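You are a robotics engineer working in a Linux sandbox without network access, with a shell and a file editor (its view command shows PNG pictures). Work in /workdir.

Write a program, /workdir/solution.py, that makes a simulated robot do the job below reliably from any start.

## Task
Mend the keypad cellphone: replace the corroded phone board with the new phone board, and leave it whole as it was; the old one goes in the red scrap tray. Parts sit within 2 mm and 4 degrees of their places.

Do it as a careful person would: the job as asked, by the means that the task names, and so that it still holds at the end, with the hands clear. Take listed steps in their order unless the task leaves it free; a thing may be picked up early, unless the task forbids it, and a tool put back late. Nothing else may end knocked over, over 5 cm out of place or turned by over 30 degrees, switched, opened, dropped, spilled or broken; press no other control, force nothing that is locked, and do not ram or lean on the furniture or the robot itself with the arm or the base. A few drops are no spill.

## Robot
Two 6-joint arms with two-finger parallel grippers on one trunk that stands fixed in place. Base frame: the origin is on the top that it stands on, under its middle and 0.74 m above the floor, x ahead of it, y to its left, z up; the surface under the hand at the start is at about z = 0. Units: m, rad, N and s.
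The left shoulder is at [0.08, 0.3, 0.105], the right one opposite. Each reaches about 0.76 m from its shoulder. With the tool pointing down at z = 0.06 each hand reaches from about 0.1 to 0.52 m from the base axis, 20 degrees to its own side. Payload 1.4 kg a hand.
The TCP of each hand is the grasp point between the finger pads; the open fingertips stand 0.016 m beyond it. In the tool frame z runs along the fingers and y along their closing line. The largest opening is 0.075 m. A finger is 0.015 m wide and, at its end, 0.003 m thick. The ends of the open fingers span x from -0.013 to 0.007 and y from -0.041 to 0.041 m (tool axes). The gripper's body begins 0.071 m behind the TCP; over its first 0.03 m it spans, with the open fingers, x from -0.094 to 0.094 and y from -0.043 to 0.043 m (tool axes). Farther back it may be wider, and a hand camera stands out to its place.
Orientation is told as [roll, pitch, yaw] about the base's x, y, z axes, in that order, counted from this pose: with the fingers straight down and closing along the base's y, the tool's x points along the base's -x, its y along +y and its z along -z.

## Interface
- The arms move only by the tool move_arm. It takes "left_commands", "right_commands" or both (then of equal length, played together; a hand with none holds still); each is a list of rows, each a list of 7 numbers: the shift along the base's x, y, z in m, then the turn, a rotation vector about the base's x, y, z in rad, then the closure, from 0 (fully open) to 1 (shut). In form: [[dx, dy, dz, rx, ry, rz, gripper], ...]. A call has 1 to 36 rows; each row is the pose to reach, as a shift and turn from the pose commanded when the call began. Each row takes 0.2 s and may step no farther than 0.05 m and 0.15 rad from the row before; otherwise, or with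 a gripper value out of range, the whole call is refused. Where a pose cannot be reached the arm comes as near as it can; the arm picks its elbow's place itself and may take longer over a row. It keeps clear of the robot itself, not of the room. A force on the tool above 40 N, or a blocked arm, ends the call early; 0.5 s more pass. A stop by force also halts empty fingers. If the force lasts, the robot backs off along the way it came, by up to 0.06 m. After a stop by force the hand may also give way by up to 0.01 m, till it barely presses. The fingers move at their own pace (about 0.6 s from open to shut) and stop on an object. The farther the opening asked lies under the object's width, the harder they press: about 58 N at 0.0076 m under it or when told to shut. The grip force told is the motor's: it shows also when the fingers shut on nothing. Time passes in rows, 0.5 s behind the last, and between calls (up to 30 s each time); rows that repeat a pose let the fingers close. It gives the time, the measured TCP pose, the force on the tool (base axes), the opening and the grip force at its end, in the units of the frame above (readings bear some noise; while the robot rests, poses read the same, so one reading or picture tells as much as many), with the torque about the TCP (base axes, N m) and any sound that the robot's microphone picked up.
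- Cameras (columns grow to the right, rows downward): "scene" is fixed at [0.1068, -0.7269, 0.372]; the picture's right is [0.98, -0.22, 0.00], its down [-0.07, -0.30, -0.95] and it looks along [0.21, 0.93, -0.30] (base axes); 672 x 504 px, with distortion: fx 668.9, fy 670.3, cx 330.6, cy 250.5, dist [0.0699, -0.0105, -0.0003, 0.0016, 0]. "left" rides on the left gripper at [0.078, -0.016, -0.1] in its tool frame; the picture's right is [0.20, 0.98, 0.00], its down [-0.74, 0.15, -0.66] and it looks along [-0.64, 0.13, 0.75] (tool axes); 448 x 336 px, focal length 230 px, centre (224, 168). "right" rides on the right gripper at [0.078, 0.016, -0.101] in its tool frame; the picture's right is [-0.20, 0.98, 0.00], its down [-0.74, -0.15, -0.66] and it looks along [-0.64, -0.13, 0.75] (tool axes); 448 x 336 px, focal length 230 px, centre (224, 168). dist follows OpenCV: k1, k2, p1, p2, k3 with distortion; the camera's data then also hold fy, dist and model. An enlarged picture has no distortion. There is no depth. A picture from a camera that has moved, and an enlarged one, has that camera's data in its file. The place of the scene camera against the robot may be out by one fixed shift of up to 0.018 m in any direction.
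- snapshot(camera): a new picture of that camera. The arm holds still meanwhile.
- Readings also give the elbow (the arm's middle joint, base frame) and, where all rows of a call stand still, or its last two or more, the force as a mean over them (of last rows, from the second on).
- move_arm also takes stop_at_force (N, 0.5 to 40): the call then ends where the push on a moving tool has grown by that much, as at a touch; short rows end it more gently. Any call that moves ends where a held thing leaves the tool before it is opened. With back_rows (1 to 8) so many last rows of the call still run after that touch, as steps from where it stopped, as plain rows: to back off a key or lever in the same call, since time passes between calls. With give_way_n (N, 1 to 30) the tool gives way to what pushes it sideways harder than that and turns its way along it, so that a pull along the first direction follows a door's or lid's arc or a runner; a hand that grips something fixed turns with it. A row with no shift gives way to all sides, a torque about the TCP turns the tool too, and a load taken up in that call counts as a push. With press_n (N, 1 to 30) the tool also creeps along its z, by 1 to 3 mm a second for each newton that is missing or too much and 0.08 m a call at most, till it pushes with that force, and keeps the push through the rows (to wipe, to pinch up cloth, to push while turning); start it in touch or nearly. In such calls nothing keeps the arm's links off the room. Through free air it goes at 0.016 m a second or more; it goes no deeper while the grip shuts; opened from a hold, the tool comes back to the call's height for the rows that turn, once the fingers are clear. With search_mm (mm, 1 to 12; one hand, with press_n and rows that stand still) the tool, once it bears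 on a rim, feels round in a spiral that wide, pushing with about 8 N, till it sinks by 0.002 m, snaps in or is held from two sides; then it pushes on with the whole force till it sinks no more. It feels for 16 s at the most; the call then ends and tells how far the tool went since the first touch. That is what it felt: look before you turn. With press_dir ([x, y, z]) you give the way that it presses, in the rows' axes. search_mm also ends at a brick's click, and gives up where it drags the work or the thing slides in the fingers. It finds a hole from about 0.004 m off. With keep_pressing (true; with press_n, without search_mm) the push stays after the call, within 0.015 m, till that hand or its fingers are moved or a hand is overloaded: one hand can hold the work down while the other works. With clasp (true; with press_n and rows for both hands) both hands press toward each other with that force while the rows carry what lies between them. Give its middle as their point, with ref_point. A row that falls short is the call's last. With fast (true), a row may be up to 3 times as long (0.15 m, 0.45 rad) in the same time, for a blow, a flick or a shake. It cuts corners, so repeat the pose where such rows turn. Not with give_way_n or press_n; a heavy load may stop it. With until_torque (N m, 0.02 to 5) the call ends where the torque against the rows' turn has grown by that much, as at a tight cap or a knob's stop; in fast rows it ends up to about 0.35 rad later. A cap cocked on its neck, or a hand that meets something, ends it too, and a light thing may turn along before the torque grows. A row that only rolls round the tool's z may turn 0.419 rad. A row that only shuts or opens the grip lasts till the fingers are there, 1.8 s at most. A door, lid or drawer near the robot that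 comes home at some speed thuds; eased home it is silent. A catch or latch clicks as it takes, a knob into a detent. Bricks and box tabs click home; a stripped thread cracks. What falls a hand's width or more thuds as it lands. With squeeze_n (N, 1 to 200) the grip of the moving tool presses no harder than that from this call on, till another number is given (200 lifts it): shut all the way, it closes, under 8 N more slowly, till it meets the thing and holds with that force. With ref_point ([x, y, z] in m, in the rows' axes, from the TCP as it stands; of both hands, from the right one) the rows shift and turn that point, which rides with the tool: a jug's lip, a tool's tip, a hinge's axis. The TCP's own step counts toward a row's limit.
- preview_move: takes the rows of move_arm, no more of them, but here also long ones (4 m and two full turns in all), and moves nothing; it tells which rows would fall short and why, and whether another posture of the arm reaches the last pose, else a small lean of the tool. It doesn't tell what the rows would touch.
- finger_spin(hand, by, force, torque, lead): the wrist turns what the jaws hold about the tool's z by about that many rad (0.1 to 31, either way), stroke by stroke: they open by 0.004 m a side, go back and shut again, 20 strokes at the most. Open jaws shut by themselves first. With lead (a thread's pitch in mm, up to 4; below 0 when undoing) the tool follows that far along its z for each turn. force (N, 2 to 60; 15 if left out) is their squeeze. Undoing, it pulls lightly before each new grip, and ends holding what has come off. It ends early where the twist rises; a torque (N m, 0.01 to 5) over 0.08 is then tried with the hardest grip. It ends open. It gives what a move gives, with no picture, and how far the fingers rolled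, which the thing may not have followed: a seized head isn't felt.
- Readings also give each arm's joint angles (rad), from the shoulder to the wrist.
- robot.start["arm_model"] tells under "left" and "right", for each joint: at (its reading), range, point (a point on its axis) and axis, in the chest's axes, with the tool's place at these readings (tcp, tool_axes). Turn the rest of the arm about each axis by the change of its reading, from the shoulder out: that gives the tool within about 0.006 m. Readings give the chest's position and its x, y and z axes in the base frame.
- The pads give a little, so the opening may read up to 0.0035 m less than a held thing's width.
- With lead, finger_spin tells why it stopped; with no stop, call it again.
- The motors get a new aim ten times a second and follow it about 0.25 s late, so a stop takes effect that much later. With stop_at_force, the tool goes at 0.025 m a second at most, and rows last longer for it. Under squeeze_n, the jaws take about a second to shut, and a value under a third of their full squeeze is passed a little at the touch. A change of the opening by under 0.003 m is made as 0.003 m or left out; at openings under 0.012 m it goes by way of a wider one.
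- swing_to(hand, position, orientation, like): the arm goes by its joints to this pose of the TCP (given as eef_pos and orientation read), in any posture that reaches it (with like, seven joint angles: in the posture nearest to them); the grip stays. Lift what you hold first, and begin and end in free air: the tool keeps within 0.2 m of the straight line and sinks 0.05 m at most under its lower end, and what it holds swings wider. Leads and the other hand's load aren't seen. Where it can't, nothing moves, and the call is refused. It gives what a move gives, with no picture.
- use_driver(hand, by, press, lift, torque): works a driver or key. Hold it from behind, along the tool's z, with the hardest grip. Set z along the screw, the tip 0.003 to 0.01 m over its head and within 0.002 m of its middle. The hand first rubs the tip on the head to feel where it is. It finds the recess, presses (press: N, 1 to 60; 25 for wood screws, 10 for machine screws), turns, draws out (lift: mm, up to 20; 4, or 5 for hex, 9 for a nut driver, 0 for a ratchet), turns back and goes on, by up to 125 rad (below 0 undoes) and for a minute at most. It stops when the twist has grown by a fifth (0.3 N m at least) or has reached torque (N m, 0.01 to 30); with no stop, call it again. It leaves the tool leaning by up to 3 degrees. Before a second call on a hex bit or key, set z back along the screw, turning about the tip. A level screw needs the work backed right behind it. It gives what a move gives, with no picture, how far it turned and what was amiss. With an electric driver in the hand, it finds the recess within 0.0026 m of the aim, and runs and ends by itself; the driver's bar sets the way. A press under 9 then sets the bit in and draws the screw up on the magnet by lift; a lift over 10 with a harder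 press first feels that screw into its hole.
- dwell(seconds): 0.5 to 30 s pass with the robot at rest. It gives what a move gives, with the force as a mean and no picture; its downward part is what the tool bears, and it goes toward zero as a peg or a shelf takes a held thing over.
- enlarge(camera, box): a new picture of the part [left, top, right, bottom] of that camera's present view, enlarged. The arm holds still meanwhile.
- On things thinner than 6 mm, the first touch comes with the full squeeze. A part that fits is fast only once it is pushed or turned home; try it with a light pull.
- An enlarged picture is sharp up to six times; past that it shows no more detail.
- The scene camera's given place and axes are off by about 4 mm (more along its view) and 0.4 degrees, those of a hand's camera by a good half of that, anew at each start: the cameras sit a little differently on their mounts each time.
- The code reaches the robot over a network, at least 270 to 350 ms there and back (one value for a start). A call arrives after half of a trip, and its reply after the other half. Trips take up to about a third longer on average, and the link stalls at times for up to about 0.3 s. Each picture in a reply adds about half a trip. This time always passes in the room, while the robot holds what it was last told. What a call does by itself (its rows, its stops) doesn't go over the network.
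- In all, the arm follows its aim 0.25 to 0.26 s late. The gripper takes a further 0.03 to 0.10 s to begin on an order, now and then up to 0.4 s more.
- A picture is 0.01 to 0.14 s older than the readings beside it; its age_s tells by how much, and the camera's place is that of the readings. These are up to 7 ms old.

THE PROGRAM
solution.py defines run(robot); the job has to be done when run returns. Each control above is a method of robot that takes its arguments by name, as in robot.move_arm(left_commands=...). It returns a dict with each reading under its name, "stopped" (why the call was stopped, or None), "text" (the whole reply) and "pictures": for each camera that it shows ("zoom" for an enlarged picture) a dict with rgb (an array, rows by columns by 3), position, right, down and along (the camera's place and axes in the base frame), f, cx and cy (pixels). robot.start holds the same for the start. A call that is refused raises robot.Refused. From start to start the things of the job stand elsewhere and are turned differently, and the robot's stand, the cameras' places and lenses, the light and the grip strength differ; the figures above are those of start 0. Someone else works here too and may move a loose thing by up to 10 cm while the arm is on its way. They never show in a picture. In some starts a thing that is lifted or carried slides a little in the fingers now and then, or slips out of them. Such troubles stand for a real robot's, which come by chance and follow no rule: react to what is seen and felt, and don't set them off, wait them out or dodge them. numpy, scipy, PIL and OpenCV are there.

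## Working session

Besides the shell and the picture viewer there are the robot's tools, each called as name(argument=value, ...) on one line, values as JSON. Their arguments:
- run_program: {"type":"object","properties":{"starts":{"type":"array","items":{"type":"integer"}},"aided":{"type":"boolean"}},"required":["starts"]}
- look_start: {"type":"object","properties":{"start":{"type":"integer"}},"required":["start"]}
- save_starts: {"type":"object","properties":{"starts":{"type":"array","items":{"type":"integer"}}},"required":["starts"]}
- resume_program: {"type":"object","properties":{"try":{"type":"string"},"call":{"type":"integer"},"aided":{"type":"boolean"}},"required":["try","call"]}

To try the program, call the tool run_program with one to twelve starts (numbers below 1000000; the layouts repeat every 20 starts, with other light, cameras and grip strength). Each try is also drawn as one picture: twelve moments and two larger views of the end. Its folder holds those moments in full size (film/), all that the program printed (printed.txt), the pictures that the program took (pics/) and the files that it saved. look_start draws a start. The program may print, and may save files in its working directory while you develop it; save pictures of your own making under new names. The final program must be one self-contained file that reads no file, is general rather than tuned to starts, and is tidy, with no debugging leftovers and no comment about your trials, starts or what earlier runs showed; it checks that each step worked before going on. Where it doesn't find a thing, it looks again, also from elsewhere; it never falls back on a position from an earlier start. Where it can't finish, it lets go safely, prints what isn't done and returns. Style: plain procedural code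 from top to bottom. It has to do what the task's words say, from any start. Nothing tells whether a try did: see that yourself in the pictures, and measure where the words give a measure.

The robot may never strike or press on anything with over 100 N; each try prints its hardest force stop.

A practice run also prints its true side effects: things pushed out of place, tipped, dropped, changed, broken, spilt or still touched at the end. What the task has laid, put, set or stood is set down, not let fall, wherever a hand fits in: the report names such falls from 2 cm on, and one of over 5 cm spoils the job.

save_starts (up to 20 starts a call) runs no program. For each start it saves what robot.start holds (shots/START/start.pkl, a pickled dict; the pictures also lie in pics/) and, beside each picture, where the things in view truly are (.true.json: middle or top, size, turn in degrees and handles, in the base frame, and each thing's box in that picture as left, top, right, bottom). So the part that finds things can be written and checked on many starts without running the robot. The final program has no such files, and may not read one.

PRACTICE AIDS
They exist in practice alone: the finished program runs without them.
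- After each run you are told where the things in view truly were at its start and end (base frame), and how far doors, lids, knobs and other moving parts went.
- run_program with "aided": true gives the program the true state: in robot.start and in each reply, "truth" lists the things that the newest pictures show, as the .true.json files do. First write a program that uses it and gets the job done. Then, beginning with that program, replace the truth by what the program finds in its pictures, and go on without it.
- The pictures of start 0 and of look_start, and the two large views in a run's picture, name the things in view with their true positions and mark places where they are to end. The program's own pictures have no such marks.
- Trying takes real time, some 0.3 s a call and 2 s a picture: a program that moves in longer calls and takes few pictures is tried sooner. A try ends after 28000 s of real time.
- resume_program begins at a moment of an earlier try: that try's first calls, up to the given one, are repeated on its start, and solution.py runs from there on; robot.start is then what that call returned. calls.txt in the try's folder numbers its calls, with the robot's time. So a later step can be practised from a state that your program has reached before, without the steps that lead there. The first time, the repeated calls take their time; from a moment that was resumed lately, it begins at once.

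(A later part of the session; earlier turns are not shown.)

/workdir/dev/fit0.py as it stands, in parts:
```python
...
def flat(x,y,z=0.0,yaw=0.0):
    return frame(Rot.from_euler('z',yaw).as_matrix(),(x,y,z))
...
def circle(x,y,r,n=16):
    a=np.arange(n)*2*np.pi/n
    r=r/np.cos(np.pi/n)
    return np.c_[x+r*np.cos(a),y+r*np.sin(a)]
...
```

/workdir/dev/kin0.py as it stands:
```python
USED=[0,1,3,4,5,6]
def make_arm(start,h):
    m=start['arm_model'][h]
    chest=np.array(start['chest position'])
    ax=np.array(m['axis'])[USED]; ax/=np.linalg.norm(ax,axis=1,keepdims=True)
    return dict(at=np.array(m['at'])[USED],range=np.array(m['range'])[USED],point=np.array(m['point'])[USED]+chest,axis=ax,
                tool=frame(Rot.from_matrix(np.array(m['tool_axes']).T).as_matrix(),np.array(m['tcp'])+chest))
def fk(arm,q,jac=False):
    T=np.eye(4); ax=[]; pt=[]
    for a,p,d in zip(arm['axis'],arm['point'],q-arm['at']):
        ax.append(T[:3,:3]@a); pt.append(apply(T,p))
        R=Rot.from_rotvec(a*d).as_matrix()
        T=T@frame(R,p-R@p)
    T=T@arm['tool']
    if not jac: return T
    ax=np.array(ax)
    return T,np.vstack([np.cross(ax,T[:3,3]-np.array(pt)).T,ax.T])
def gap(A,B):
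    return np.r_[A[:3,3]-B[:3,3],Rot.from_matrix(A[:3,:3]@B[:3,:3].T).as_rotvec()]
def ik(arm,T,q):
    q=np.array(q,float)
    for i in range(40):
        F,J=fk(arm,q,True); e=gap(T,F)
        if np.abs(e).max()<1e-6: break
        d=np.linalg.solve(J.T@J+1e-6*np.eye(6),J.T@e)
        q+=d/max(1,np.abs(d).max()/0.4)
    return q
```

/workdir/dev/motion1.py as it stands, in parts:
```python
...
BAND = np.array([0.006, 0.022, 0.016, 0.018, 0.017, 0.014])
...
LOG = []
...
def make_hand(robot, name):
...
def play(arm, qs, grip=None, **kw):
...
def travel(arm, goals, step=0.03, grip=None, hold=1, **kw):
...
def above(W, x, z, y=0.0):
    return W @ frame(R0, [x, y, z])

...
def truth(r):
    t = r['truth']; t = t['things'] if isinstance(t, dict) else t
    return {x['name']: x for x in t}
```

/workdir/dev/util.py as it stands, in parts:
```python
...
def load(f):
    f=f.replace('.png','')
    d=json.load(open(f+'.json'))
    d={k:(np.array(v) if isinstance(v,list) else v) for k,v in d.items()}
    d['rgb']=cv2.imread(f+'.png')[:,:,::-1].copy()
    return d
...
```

View /workdir/pics/a.png

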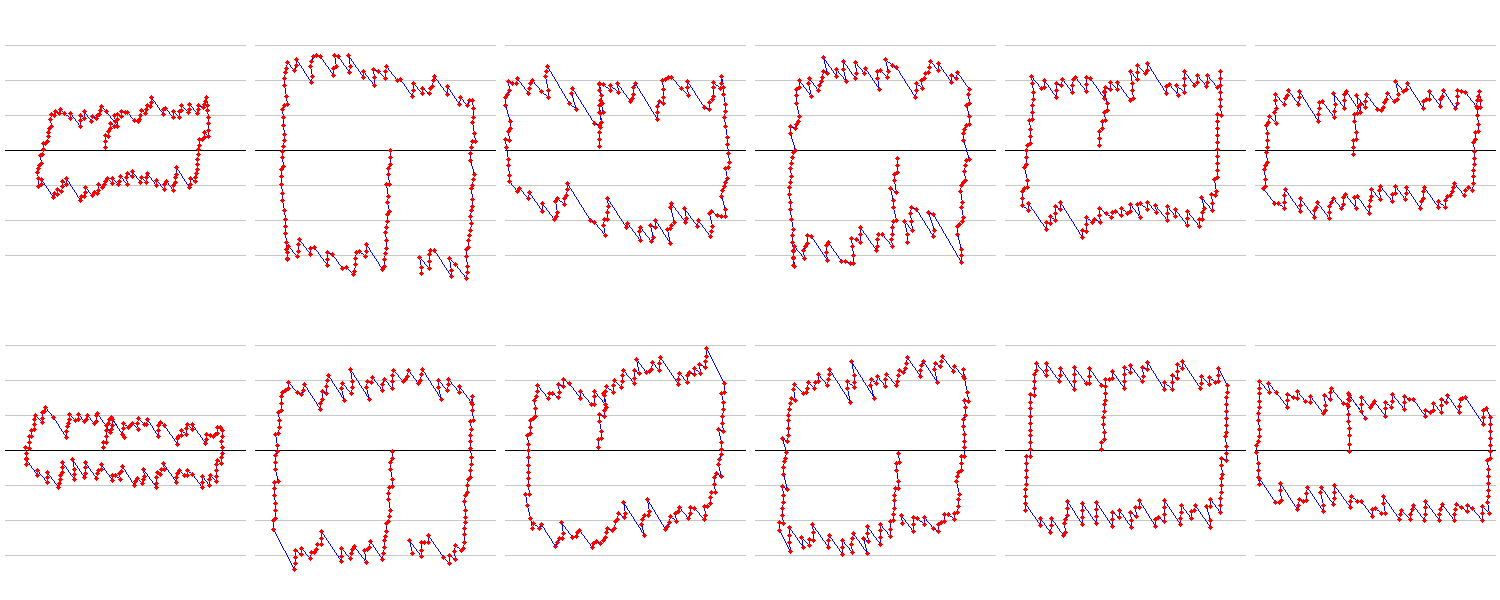

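```bash
cd /workdir/dev; cat > e7.py <<'EOF'
import pickle
np.set_printoptions(precision=4, suppress=True, linewidth=200)
def body(robot):
    arm = make_hand(robot, 'left')
    c = truth(robot.start)['blue back cover']['centre']
    W = flat(c[0], c[1], 0, -np.pi/2)
    travel(arm, [above(W, -0.03, 0.09)], hold=3); play(arm, [arm['q']] * 2)
    q0 = arm['q'].copy()
    rs = np.random.RandomState(1)
    for k in range(160):
        q = arm['q'].copy()
        s = np.where(rs.rand(6) < 0.5 + (q0 - q) * 20, 1, -1)
        A = s * (BAND + rs.uniform(-0.002, 0.024, 6)) * (rs.rand(6) < 0.6)
        play(arm, [q + A, q, q])
        LOG.append(('pulse', q, A, arm['q'].copy()))

def run(robot):
    try: body(robot)
    finally: pickle.dump(LOG, open('log.pkl', 'wb'))
EOF
cat fit0.py kin0.py models1.py motion1.py e7.py > ../solution.py
```

```text
(no output)
```

run_program(starts=[18,1], aided=true)

```text
start 18: the program ran to its end; ended at 240 s after 162 calls; force stops 0; side effects: none; picture: runs/011_start18/film.png
truly, at the start (base frame, m): new phone board middle [0.304, 0.243, 0.007], turned 60.0 degrees; blue back cover middle [0.375, 0.08, 0.028], turned -90.0 degrees; scrap top [0.375, -0.116, 0.004], turned -96.0 degrees; red scrap tray middle [0.375, -0.116, 0.013], turned -96.0 degrees; leaflet middle [0.581, 0.064, 0.133], turned -87.0 degrees
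truly, at the end (base frame, m): new phone board middle [0.304, 0.243, 0.007], turned 60.0 degrees; blue back cover middle [0.375, 0.08, 0.028], turned -90.0 degrees; scrap top [0.375, -0.116, 0.004], turned -96.0 degrees; leaflet middle [0.581, 0.064, 0.133], turned -87.0 degrees; red scrap tray middle [0.375, -0.116, 0.013], turned -96.0 degrees
mount 0.8529411764705882 [-0.9715 -1.3809  1.666 ]

start 1: the program ran to its end; ended at 237 s after 162 calls; force stops 0; side effects: none; picture: runs/011_start1/film.png
truly, at the start (base frame, m): new phone board middle [0.245, 0.451, 0.007], turned 40.0 degrees; blue back cover middle [0.375, 0.23, 0.028], turned -90.0 degrees; scrap top [0.324, 0.042, 0.004], turned -101.0 degrees; leaflet middle [0.607, 0.268, 0.133], turned -93.0 degrees; red scrap tray middle [0.324, 0.042, 0.013], turned -101.0 degrees
truly, at the end (base frame, m): new phone board middle [0.245, 0.451, 0.007], turned 40.0 degrees; blue back cover middle [0.375, 0.23, 0.028], turned -90.0 degrees; scrap top [0.324, 0.042, 0.004], turned -101.0 degrees; red scrap tray middle [0.324, 0.042, 0.013], turned -101.0 degrees; leaflet middle [0.607, 0.268, 0.133], turned -93.0 degrees
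mount 0.803921568627451 [0.9232 0.1254 2.1812]
```

```bash
cd /workdir/dev; cat > t9.py <<'EOF'
import pickle,numpy as np,cv2
im=np.full((800,1560,3),255,np.uint8)
for row,run in enumerate(['011_start18','011_start1']):
    L=[l for l in pickle.load(open(f'../runs/{run}/log.pkl','rb')) if l[0]=='pulse']
    A=np.array([l[2] for l in L]); d=np.array([l[3]-l[1] for l in L])
    for j in range(6):
        x=A[:,j]*2500+130+260*j; y=200+400*row-d[:,j]*8000
        for v in range(-20,21,5): cv2.line(im,(260*j+5,int(200+400*row-v*8)),(260*j+255,int(200+400*row-v*8)),(200,200,200) if v else (0,0,0))
        for v in range(-40,41,10): cv2.line(im,(int(130+260*j+v*2.5),400*row+20),(int(130+260*j+v*2.5),400*row+380),(200,200,200) if v else (0,0,0))
        for a,b in zip(x,y): cv2.circle(im,(int(a),int(b)),2,(0,0,255),-1)
cv2.imwrite('../pics/a.png',im)
EOF
python3 t9.py
```

```text
(no output)
```

View /workdir/pics/a.png

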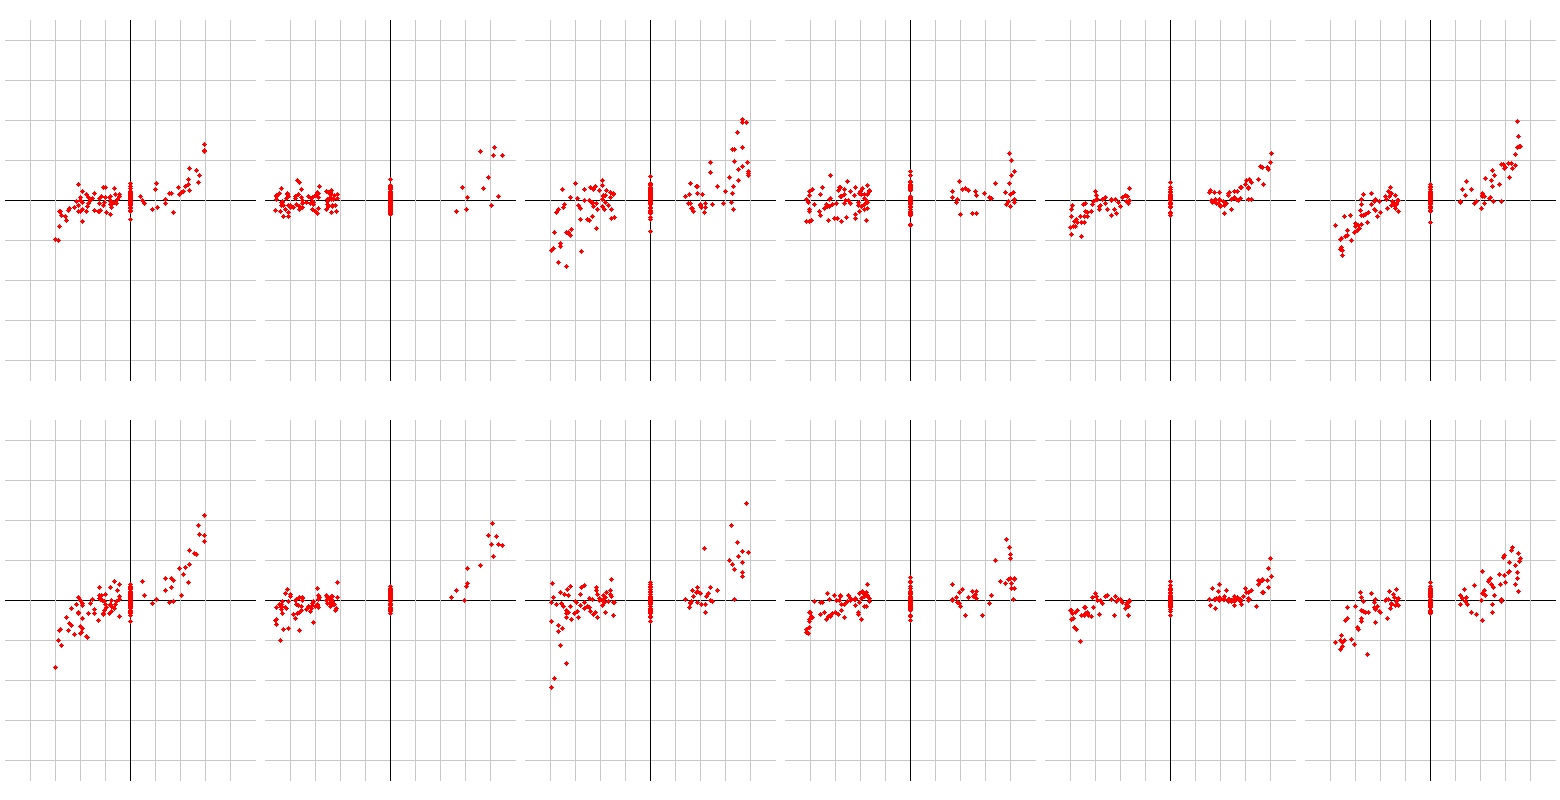

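```bash
cd /workdir; ls; ls dev; wc -l dev/*.py; cat dev/fit0.py
```

```text
dev
pics
runs
shots
solution.py
start0
ba.py
ba1.pkl
e1.py
e2.py
e3.py
e4.py
e5.py
e6.py
e7.py
finger.pkl
fit0.py
kin0.py
lib0.py
lib1.py
models0.py
models1.py
mont.py
motion1.py
side.pkl
t1.py
t2.py
t3.py
t4.py
t5.py
t6.py
t7.py
t8.py
t9.py
util.py
views1.pkl
   40 dev/ba.py
   25 dev/e1.py
   29 dev/e2.py
   36 dev/e3.py
   17 dev/e4.py
   45 dev/e5.py
   16 dev/e6.py
   19 dev/e7.py
  122 dev/fit0.py
   27 dev/kin0.py
   68 dev/lib0.py
   16 dev/lib1.py
   53 dev/models0.py
   53 dev/models1.py
   13 dev/mont.py
  164 dev/motion1.py
   21 dev/t1.py
   18 dev/t2.py
   22 dev/t3.py
   14 dev/t4.py
   23 dev/t5.py
   17 dev/t6.py
   57 dev/t7.py
   12 dev/t8.py
   11 dev/t9.py
   42 dev/util.py
  980 total
import numpy as np, cv2
from scipy.spatial.transform import Rotation as Rot
from scipy.spatial import ConvexHull
MM=0.001
def frame(R=np.eye(3), p=(0,0,0)):
    T=np.eye(4); T[:3,:3]=R; T[:3,3]=p; return T
def flat(x,y,z=0.0,yaw=0.0):
    return frame(Rot.from_euler('z',yaw).as_matrix(),(x,y,z))
def inv(T):
    return frame(T[:3,:3].T,-T[:3,:3].T@T[:3,3])
def apply(T,P):
    return np.asarray(P)@T[:3,:3].T+T[:3,3]
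def twist(v):
    return frame(Rot.from_rotvec(v[3:]).as_matrix(),v[:3])
def untwist(T):
    return np.r_[T[:3,3],Rot.from_matrix(T[:3,:3]).as_rotvec()]
def camera_pose(pic):
    R=np.column_stack([pic['right'],pic['down'],pic['along']])
    return frame(Rot.from_matrix(R).as_matrix(),pic['position'])
def pixels(pic,Pc):
    return Pc[...,:2]/Pc[...,2:]*pic['f']+[pic['cx']-.5,pic['cy']-.5]
def rounded(x0,x1,y0,y1,r,n=4):
    if r==0: return np.array([(x1,y0),(x1,y1),(x0,y1),(x0,y0)],float)
    out=[]
    for k,(x,y) in enumerate([(x1-r,y0+r),(x1-r,y1-r),(x0+r,y1-r),(x0+r,y0+r)]):
        a=(k-1+np.linspace(0,1,n+1))*np.pi/2
        out+=list(np.c_[x+r*np.cos(a),y+r*np.sin(a)])
    return np.array(out)
def circle(x,y,r,n=16):
    a=np.arange(n)*2*np.pi/n
    r=r/np.cos(np.pi/n)
    return np.c_[x+r*np.cos(a),y+r*np.sin(a)]
def edge(poly,z,sign=0,step=2.0,counts=None,margin=0.0):
    out=[]
    cs=[]
    for i,(a,b) in enumerate(zip(poly,np.roll(poly,-1,0))):
        L=np.linalg.norm(b-a)
        n=counts[i] if counts is not None else max(1,int(L/step))
        cs.append(n)
        for s in (np.arange(n)+.5)/n:
            out.append([*(a+s*(b-a))*MM,z*MM,*(b-a)/L,0,sign])
    return np.array(out),cs
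def solid(poly,z0,z1):
    P=np.vstack([np.c_[poly,np.full(len(poly),z)] for z in (z0,z1)])*MM
    return hull(P)
def hull(P):
    return np.unique(ConvexHull(P).equations.round(7),axis=0)
def hidden(P,eye,solids,grow):
    out=np.zeros(len(P),bool)
    for H in solids:
        a=P@H[:,:3].T+H[:,3]-grow
        b=H[:,:3]@eye+H[:,3]-grow
        with np.errstate(all='ignore'):
            t=a/(a-b)
        lo=np.where((a>0)&(b<=0),t,0).max(1)
        hi=np.where((a<=0)&(b>0),t,1).min(1)
        out|=(lo<hi)&~((a>0)&(b>0)).any(1)
    return out
def features(pic,blur=0.8):
    im=np.log(pic['rgb'].astype(np.float32)+25)
    return cv2.GaussianBlur(im,(0,0),blur)
def search(pic,img,T,E,reach,maskfn=None):
    Pc=apply(T,E[:,:3]); u=pixels(pic,Pc)
    t=pixels(pic,apply(T,E[:,:3]+1e-4*E[:,3:6]))-u
    t/=np.linalg.norm(t,axis=1,keepdims=True)
    n=np.c_[t[:,1],-t[:,0]]   # inward
    s=np.arange(-reach-1.5,reach+1.6,.5)
    prof=0
    for w in(-1.2,0,1.2):
        q=(u[:,None]+s[None,:,None]*n[:,None]+w*t[:,None]).astype(np.float32)
        prof=prof+cv2.remap(img,q[...,0],q[...,1],cv2.INTER_CUBIC,borderMode=cv2.BORDER_REPLICATE)/3
    d=(prof[:,2:]-prof[:,:-2]); s=s[1:-1]
    g=np.linalg.norm(d,axis=2)/np.sqrt(3)
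    ok=(E[:,6,None]*d.sum(2)>=0)
    peak=(g[:,1:-1]>=g[:,:-2])&(g[:,1:-1]>g[:,2:])&ok[:,1:-1]&(g[:,1:-1]>0.025)
    den=g[:,:-2]-2*g[:,1:-1]+g[:,2:]
    pos=s[1:-1]+0.25*(g[:,:-2]-g[:,2:])/np.minimum(den,-1e-9)
    return u,n,np.where(peak,pos,0),np.where(peak,np.minimum(g[:,1:-1],0.15)/0.15,0)
def visible(pic,T,E,solids,blockers=()):
    eye=inv(T)[:3,3]
    Pc=apply(T,E[:,:3]); u=pixels(pic,Pc)
    h,w=pic['rgb'].shape[:2]
    ok=(Pc[:,2]>0.02)&(u[:,0]>3)&(u[:,1]>3)&(u[:,0]<w-4)&(u[:,1]<h-4)
    ok&=~hidden(E[:,:3],eye,solids,-0.00025)
    for Tb,sol,grow in blockers:
        ok&=~hidden(apply(inv(Tb),Pc),inv(Tb)[:3,3],sol,grow)
    return ok
def fit(pic,T,E0,solids,blockers=(),reaches=(14,8,4,2.5,2),prior=(0.02,0.15),ret=False):
    img=features(pic); T0=T.copy()
    W0=np.diag([prior[0]**-2]*3+[prior[1]**-2]*3)
    for reach in reaches:
        vis=visible(pic,T,E0,solids,blockers); E=E0[vis]
        if len(E)<10: return None
        u,n,pos,st=search(pic,img,T,E,reach)
        for it in range(6):
            sig=max(reach*0.6*0.7**it,0.6)
            Pc=apply(T,E[:,:3])
            cur=((pixels(pic,Pc)-u)*n).sum(1)
            r=pos-cur[:,None]
            sc=st*np.exp(-.5*(r/sig)**2)
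            k=sc.argmax(1); i=np.arange(len(E))
            r=r[i,k]; w=sc[i,k]
            gc=pic['f']/Pc[:,2:]*np.c_[n,-(n*Pc[:,:2]).sum(1)/Pc[:,2]]
            go=gc@T[:3,:3]
            J=np.c_[go,np.cross(E[:,:3],go)]
            H=(J.T*w)@J/sig**2/4+W0
            v=np.linalg.solve(H,(J.T*w)@r/sig**2/4-W0@untwist(inv(T0)@T))
            T=T@twist(v)
    good=(np.abs(r)<1.0)&(w>0.05)
    out=dict(T=T,share=good.mean(),n=int(good.sum()),rms=np.sqrt((w*r*r).sum()/w.sum()),sd=np.sqrt(np.diag(np.linalg.inv(H))))
    if ret: out.update(idx=np.where(vis)[0],u=u+n*(pos[i,k])[:,None],nn=n,w=w,good=good)
    return out
def overlay(pic,T,E,solids,blockers=(),k=2,res=None,gain=1.3,im=None):
    if im is None:
        im=cv2.resize(pic['rgb'][:,:,::-1],None,fx=k,fy=k,interpolation=cv2.INTER_CUBIC)
        im=np.clip(255*(im/255.)**(1/gain),0,255).astype(np.uint8)
    vis=visible(pic,T,E,solids,blockers)
    good=np.ones(len(E),bool)
    if res is not None: good[:]=False; good[res['idx'][res['good']]]=True
    for p,g in zip((pixels(pic,apply(T,E[vis,:3]))+.5)*k-.5,good[vis]):
        cv2.circle(im,tuple((p*16).astype(int)),14,(0,255,0) if g else (0,0,255),-1,cv2.LINE_AA,4)
    return im
```

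```bash
cd /workdir; cat dev/kin0.py; cat dev/models1.py; cat dev/motion1.py
```

```text
USED=[0,1,3,4,5,6]
def make_arm(start,h):
    m=start['arm_model'][h]
    chest=np.array(start['chest position'])
    ax=np.array(m['axis'])[USED]; ax/=np.linalg.norm(ax,axis=1,keepdims=True)
    return dict(at=np.array(m['at'])[USED],range=np.array(m['range'])[USED],point=np.array(m['point'])[USED]+chest,axis=ax,
                tool=frame(Rot.from_matrix(np.array(m['tool_axes']).T).as_matrix(),np.array(m['tcp'])+chest))
def fk(arm,q,jac=False):
    T=np.eye(4); ax=[]; pt=[]
    for a,p,d in zip(arm['axis'],arm['point'],q-arm['at']):
        ax.append(T[:3,:3]@a); pt.append(apply(T,p))
        R=Rot.from_rotvec(a*d).as_matrix()
        T=T@frame(R,p-R@p)
    T=T@arm['tool']
    if not jac: return T
    ax=np.array(ax)
    return T,np.vstack([np.cross(ax,T[:3,3]-np.array(pt)).T,ax.T])
def gap(A,B):
    return np.r_[A[:3,3]-B[:3,3],Rot.from_matrix(A[:3,:3]@B[:3,:3].T).as_rotvec()]
def ik(arm,T,q):
    q=np.array(q,float)
    for i in range(40):
        F,J=fk(arm,q,True); e=gap(T,F)
        if np.abs(e).max()<1e-6: break
        d=np.linalg.solve(J.T@J+1e-6*np.eye(6),J.T@e)
        q+=d/max(1,np.abs(d).max()/0.4)
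    return q
D=dict(plx=102,ply=31.5,plz=4,scx=96,scy=23,scr=3,scz=4.6,jx=76,jy=15,jz=17,cvx=62,cvy=27,cvr=8,cvz=34.5,cvz0=14,cvtop=35,
 clx=-42,cly=10,clo=5.4,cli=3.7,clz=35.2,
 pcx=57,pcy=22.5,pcc=5,pck=11.5,pcz=1.3,spx0=-51.5,spx1=-21.5,spy=19,spr=3,spz=12.6,blx=-42,bly=10,blo=4,bli=2.6,blz=13.2,
 frx0=-15.3,frx1=42.9,fry=19.8,frz=6.5,flx0=-13,flx1=40.5,fly=17.4,flz=3,gx0=-16.8,gx1=-13.4,gw=1.25,gy=5,gz=6.8)
D.update({'plx': 102.41, 'ply': 32.48, 'plz': 6.54, 'scx': 95.66, 'scy': 23.1, 'scr': 2.3, 'scz': 6.59, 'jx': 75.94, 'jy': 14.89, 'jz': 18.08, 'cvx': 62.0, 'cvy': 27.01, 'cvr': 7.97, 'cvz': 34.5, 'cvz0': 13.88, 'cvtop': 35.0, 'clx': -41.97, 'cly': 9.0, 'clo': 5.47, 'cli': 3.69, 'clz': 35.33, 'pcx': 57.0, 'pcy': 22.33, 'pcc': 4.96, 'pck': 11.8, 'pcz': 1.2, 'spx0': -50.78, 'spx1': -20.79, 'spy': 18.86, 'spr': 2.73, 'spz': 13.16, 'blx': -41.8, 'bly': 8.94, 'blo': 4.01, 'bli': 2.47, 'blz': 14.01, 'frx0': -15.18, 'frx1': 43.02, 'fry': 19.51, 'frz': 9.33, 'flx0': -12.89, 'flx1': 40.72, 'fly': 17.25, 'flz': 6.75, 'gx0': -16.71, 'gx1': -12.95, 'gw': 1.38, 'gy': 4.96, 'gz': 9.44})
CNT={}
def E_(name,poly,z,sign=0,step=2.0):
    e,c=edge(poly,z,sign,step,CNT.get(name)); CNT[name]=c
    return e
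def pcb(d):
    x,y,c,k=d['pcx'],d['pcy'],d['pcc'],d['pck']
    return np.array([(x-c,-y),(x,-y+c),(x,y-k),(x-k,y),(-x+c,y),(-x,y-c),(-x,-y+c),(-x+c,-y)])
def rig(d):
    pl=rounded(-d['plx'],d['plx'],-d['ply'],d['ply'],0)
    E=[]
    for sx in(-1,1):
        for sy in(-1,1):
            x,y=sx*d['scx'],sy*d['scy']
            E.append(E_('scr',circle(x,y,d['scr'],12),d['scz'],0))
    jw=rounded(-d['jx'],d['jx'],-d['jy'],d['jy'],0)
    E+=[E_('jaw',jw,d['jz'],-1,1.5),E_('jawb',jw,d['plz'],-1,1.5),E_('pl',pl,d['plz']-.5,1,3)]
    cv=rounded(-d['cvx'],d['cvx'],-d['cvy'],d['cvy'],d['cvr'])
    E+=[E_('cvb',cv,d['cvz0'],-1),E_('cv',cv,d['cvz'],-1),E_('clo',circle(d['clx'],d['cly'],d['clo']),d['clz'],1),E_('cli',circle(d['clx'],d['cly'],d['cli']),d['clz'],-1)]
    S=[solid(pl,0,d['plz']-.5),solid(jw,0,d['jz']),solid(cv,d['cvz0'],d['cvz'])]
    return np.vstack(E),S
def board(d):
    p=pcb(d); sp=rounded(d['spx0'],d['spx1'],-d['spy'],d['spy'],d['spr'],2); fr=rounded(d['frx0'],d['frx1'],-d['fry'],d['fry'],0)
    fl=rounded(d['flx0'],d['flx1'],-d['fly'],d['fly'],0)
    E=[E_('pcb',p,d['pcz'],-1),E_('sp',sp,d['spz']),E_('blo',circle(d['blx'],d['bly'],d['blo']),d['blz'],1),E_('bli',circle(d['blx'],d['bly'],d['bli']),d['blz'],-1),
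       E_('fr',fr,d['frz']),E_('fl',fl,d['flz'],1)]
    for y in(-1,0,1): E.append(E_('g',rounded(d['gx0'],d['gx1'],y*d['gy']-d['gw'],y*d['gy']+d['gw'],0),d['gz'],1,1.2))
    S=[solid(p,0,d['pcz']),solid(sp,0,d['spz'])]
    for b in [(d['frx0'],d['flx0'],-d['fry'],d['fry']),(d['flx1'],d['frx1'],-d['fry'],d['fry']),(d['frx0'],d['frx1'],-d['fry'],-d['fly']),(d['frx0'],d['frx1'],d['fly'],d['fry'])]:
        S.append(solid(rounded(*b,0),0,d['frz']-.8))
    return np.vstack(E),S
def coarse(pic,T,E,S,blockers=(),rng=60):
    """search image shifts (camera rotations) for best edge support"""
    img=features(pic,1.5)
    gx=cv2.Sobel(img,cv2.CV_32F,1,0).mean(2)/8; gy=cv2.Sobel(img,cv2.CV_32F,0,1).mean(2)/8
    best=[]
    for dz in(-.1,-.05,0,.05,.1):
      for yaw in(-.08,-.04,0,.04,.08):
        T1=T@flat(0,0,0,yaw); T1[:3,3]*=1+dz
        e=E[visible(pic,T1,E,S,blockers)]
        u=pixels(pic,apply(T1,e[:,:3])); t=pixels(pic,apply(T1,e[:,:3]+1e-4*e[:,3:6]))-u
        t/=np.linalg.norm(t,axis=1,keepdims=True); n=np.c_[t[:,1],-t[:,0]]
        sh=np.stack(np.meshgrid(*[np.arange(-rng,rng+1,2.)]*2),-1).reshape(-1,2)
        q=(u[None]+sh[:,None]).astype(np.float32)
        g=cv2.remap(gx,q[...,0],q[...,1],0)*n[:,0]+cv2.remap(gy,q[...,0],q[...,1],0)*n[:,1]
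        sc=np.clip(np.where(e[:,6]==0,np.abs(g),g*e[:,6]),0,0.06).mean(1)
        k=sc.argmax(); d=sh[k]/pic['f']
        best.append((sc[k],frame(Rot.from_rotvec([-d[1],d[0],0]).as_matrix())@T1))
    return max(best,key=lambda b:b[0])[1]

R0 = np.diag([-1., 1., -1.])
BAND = np.array([0.006, 0.022, 0.016, 0.018, 0.017, 0.014])
FINGER = np.array([(5.8, 25.9, -54.9), (5.8, 7.8, -11.8), (5.7, 2.8, 16.1), (4.7, 0.2, 15.9), (-8.9, -0.35, 11.7), (-61, 3.2, -47.3)])
LOG = []

def finger_edges(width):
    out = []
    for s in (-1, 1):
        P = np.c_[FINGER[:, 0], s * (FINGER[:, 1] + width / MM / 2), FINGER[:, 2]] * MM
        for a, b, n in zip(P[:-1], P[1:], (14, 12, 3, 6, 16)):
            t = (b - a) / np.linalg.norm(b - a)
            out += [[*(a + k * (b - a)), *(t * s), -1] for k in np.linspace(0.2, 0.8, n)]
    return np.array(out)

def finger_solids(width):
    out = []
    for s in (-1, 1):
        for pts in ([FINGER[1], FINGER[2], FINGER[3], FINGER[4], (-29, 7.8, -11.8), (-29, 1, -11.8), (5.8, 1, -11.8)],
                    [FINGER[1], (-29, 7.8, -11.8), (-29, 1, -11.8), (5.8, 1, -11.8), (5.8, 28, -57), (5.8, 3, -70), (5.8, 28, -70), (-80, 4, -70), (-80, 28, -70)]):
            out.append(hull((np.array(pts) + [0, width / MM / 2, 0]) * [1, s, 1] * MM))
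    out.append(solid(rounded(-90, 8, -60, 60, 0), -100, -66))
    return out

def make_hand(robot, name):
    arm = make_arm(robot.start, name)
    arm.update(name=name, robot=robot, grip=0.0, tilt=np.zeros(3), rise=0.0)
    take_reading(arm, robot.start)
    arm['cmd'] = arm['read'].copy(); arm['qc'] = arm['q'].copy()
    pic = robot.start['pictures'][name]
    arm['mount'] = inv(arm['read']) @ camera_pose(pic)
    r = fit(pic, inv(arm['mount']), finger_edges(arm['width']), [], reaches=(12, 8, 4, 2), prior=(0.005, 0.003))
    print('mount', r['share'], (inv(r['T'])[:3, 3] - arm['mount'][:3, 3]) * 1000)
    arm['mount'] = inv(r['T'])
    return arm

def take_reading(arm, r):
    h = arm['name']
    arm['read'] = frame(Rot.from_euler('xyz', r[h + '_orientation']).as_matrix() @ R0, r[h + '_eef_pos'])
    arm['q'] = ik(arm, arm['read'], np.array(r[h + '_joint angles'])[USED])
    arm['width'] = r[h + '_grip_width']; arm['squeeze'] = r[h + '_grip_force']; arm['force'] = np.array(r[h + '_wrist_force'])
    arm['reply'] = r

def tilt_of(arm, p):
    d = p - arm['point'][0]
    return Rot.from_rotvec(Rot.from_euler('z', np.arctan2(d[1], d[0])).apply(arm['tilt'])).as_matrix()

def tool_pose(arm):
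    T = arm['read']
    return frame(tilt_of(arm, T[:3, 3]) @ T[:3, :3], T[:3, 3] + [0, 0, arm['rise']])

def as_read(arm, T):
    return frame(tilt_of(arm, T[:3, 3]).T @ T[:3, :3], T[:3, 3] - [0, 0, arm['rise']])

def reach(arm, T, q, margin=0.035):
    lo, hi = arm['range'][:, 0] + margin, arm['range'][:, 1] - margin
    q = np.clip(q, lo, hi); w = np.array([1, 1, 1, .03, .03, .03])
    for i in range(60):
        F, J = fk(arm, q, True); e = gap(T, F) * w; J = J * w[:, None]
        free = np.ones(6, bool)
        for k in range(3):
            Jf = J * free
            d = np.linalg.solve(Jf.T @ Jf + 1e-7 * np.eye(6), Jf.T @ e)
            free &= ~(((q >= hi) & (d > 0)) | ((q <= lo) & (d < 0)))
        q = np.clip(q + d / max(1, np.abs(d).max() / 0.3), lo, hi)
        if np.abs(d).max() < 1e-5: break
    return q

def play(arm, qs, grip=None, **kw):
    if grip is not None: arm['grip'] = grip
    rows = []; last = arm['qc']
    for q in qs:
        q = np.clip(q, arm['range'][:, 0] + 0.005, arm['range'][:, 1] - 0.005)
        d = gap(fk(arm, q), fk(arm, last))
        n = int(max(np.linalg.norm(d[:3]) / 0.046, np.linalg.norm(d[3:]) / 0.138)) + 1
        rows += [last + (q - last) * (i + 1) / n for i in range(n)]; last = q
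    for k in range(0, len(rows), 36):
        part = rows[k:k + 36]
        cmds = [[*map(float, gap(fk(arm, q), arm['cmd'])), float(arm['grip'])] for q in part]
        r = arm['robot'].move_arm(**{arm['name'] + '_commands': cmds}, **kw)
        take_reading(arm, r)
        arm['qc'] = part[-1]; arm['cmd'] = fk(arm, part[-1])
        extra = [l for l in r['text'].split('\n') if not l.startswith(('t:', 'left_', 'right_', 'chest', 'left joints', 'right joints'))]
        if extra or r['stopped']: print('   !!', r['t'], r['stopped'], extra)
        LOG.append(('move', arm['qc'].copy(), arm['q'].copy(), {a: b for a, b in r.items() if a != 'pictures'}))
        if r['stopped']:
            arm['qc'] = arm['q'].copy(); arm['cmd'] = arm['read'].copy()
            return False
    return True

def travel(arm, goals, step=0.03, grip=None, hold=1, **kw):
    qs = []; q = arm['q']; A = arm['read']
    for G in goals:
        B = as_read(arm, G); d = gap(B, A)
        n = int(max(np.linalg.norm(d[:3]) / step, np.linalg.norm(d[3:]) / (step * 4))) + 1
        for i in range(1, n + 1):
            q1 = reach(arm, frame(Rot.from_rotvec(d[3:] * i / n).as_matrix() @ A[:3, :3], A[:3, 3] + d[:3] * i / n), q)
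            lead = BAND * np.clip((q1 - q) * n / 0.003, -1, 1)
            if i == 1: qs.append(q + lead * 0.8)
            qs.append(q1 + lead); q = q1
        A = B
    return play(arm, qs + qs[-1:] * hold, grip, **kw)

def settle(arm, goal, tol=0.0004, tries=8, verbose=False):
    B = as_read(arm, goal); qg = reach(arm, B, arm['q']); B = fk(arm, qg)
    for i in range(tries):
        d = gap(B, arm['read']); e = qg - arm['q']; lead = arm['qc'] - arm['q']
        if verbose: print('     settle', i, (d * 1000).round(1), 'e', (e * 1000).round(1), 'lead', (lead * 1000).round(0))
        if max(np.linalg.norm(d[:2]), abs(d[2]) * 0.7, np.linalg.norm(d[3:]) * 0.05) < tol: break
        s = np.sign(e); small = np.abs(e) < tol * np.array([1.2, 1.5, 1.5, 2, 2, 6])
        push = np.maximum(lead * s, 0.75 * BAND)
        play(arm, [np.where(small, arm['q'] + 0.5 * lead, qg + s * push)] * 2)
    return i

def relax(arm):
    play(arm, [arm['q'] + 0.4 * (arm['qc'] - arm['q'])])

def picture(arm, box):
    r = arm['robot'].enlarge(camera=arm['name'], box=[float(b) for b in box])
    p = r['pictures']['zoom']
    LOG.append(('pic', arm['read'].copy(), arm['mount'].copy(), arm['width'], {a: b for a, b in p.items() if a != 'rgb'}, r.get('truth')))
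    return p

def box_around(arm, pts, margin=14):
    Pc = apply(inv(tool_pose(arm) @ arm['mount']), pts)
    u = Pc[:, :2] / Pc[:, 2:] * 230.2 + [224, 168]
    lo, hi = np.maximum(u.min(0) - margin, 0), np.minimum(u.max(0) + margin, [448, 336])
    h = min(max(hi[1] - lo[1], (hi[0] - lo[0]) * 0.75, 60), 336); size = np.array([h / 0.75, h])
    corner = np.clip((lo + hi - size) / 2, 0, [448, 336] - size)
    return [*corner, *(corner + size)]

def level(arm, Tco, z=0.0):
    """Part lying flat at height z: update tilt/rise, return its pose."""
    Tto = arm['mount'] @ Tco
    T = arm['read']; up = T[:3, :3] @ Tto[:3, 2]
    v = np.cross(up, [0, 0, 1]); v *= np.arcsin(np.linalg.norm(v)) / max(np.linalg.norm(v), 1e-9)
    d = T[:3, 3] - arm['point'][0]
    arm['tilt'] = Rot.from_euler('z', -np.arctan2(d[1], d[0])).apply(v)
    arm['rise'] += z - (tool_pose(arm) @ Tto)[2, 3]
    return tool_pose(arm) @ Tto

def fingers(arm):
    return (inv(arm['mount']), finger_solids(arm['width']), 0.0015)

def above(W, x, z, y=0.0):
    return W @ frame(R0, [x, y, z])

def measure(arm, W, model, z=0.0, rng=0, tag=''):
    E, S = model
    pic = picture(arm, box_around(arm, apply(W, E[:, :3]), 14 + rng / 2))
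    T = inv(tool_pose(arm) @ arm['mount']) @ W; bl = [fingers(arm)]
    if rng: T = coarse(pic, T, E, S, bl, rng)
    r = fit(pic, T, E, S, bl, reaches=(8, 5, 3, 2), prior=(0.02, 0.08))
    W1 = level(arm, r['T'], z)
    print('measure', tag, round(r['share'], 2), r['n'], round(r['rms'], 2), 'W', W1[:3, 3], round(np.degrees(np.arctan2(W1[1, 0], W1[0, 0])), 2), 'tilt', arm['tilt'], 'rise', round(arm['rise'], 4))
    return W1

def status(arm, tag, W=np.eye(4)):
    r = arm['reply']; T = inv(W) @ tool_pose(arm)
    print(tag, 't', r['t'], 'p', (T[:3, 3] * 1000).round(1), 'r', (Rot.from_matrix(T[:3, :3] @ R0).as_rotvec() * 1000).round(0), 'F', arm['force'], 'w', arm['width'], arm['squeeze'], 'lead', ((arm['qc'] - arm['q']) * 1000).round(0))

def truth(r):
    t = r['truth']; t = t['things'] if isinstance(t, dict) else t
    return {x['name']: x for x in t}
```

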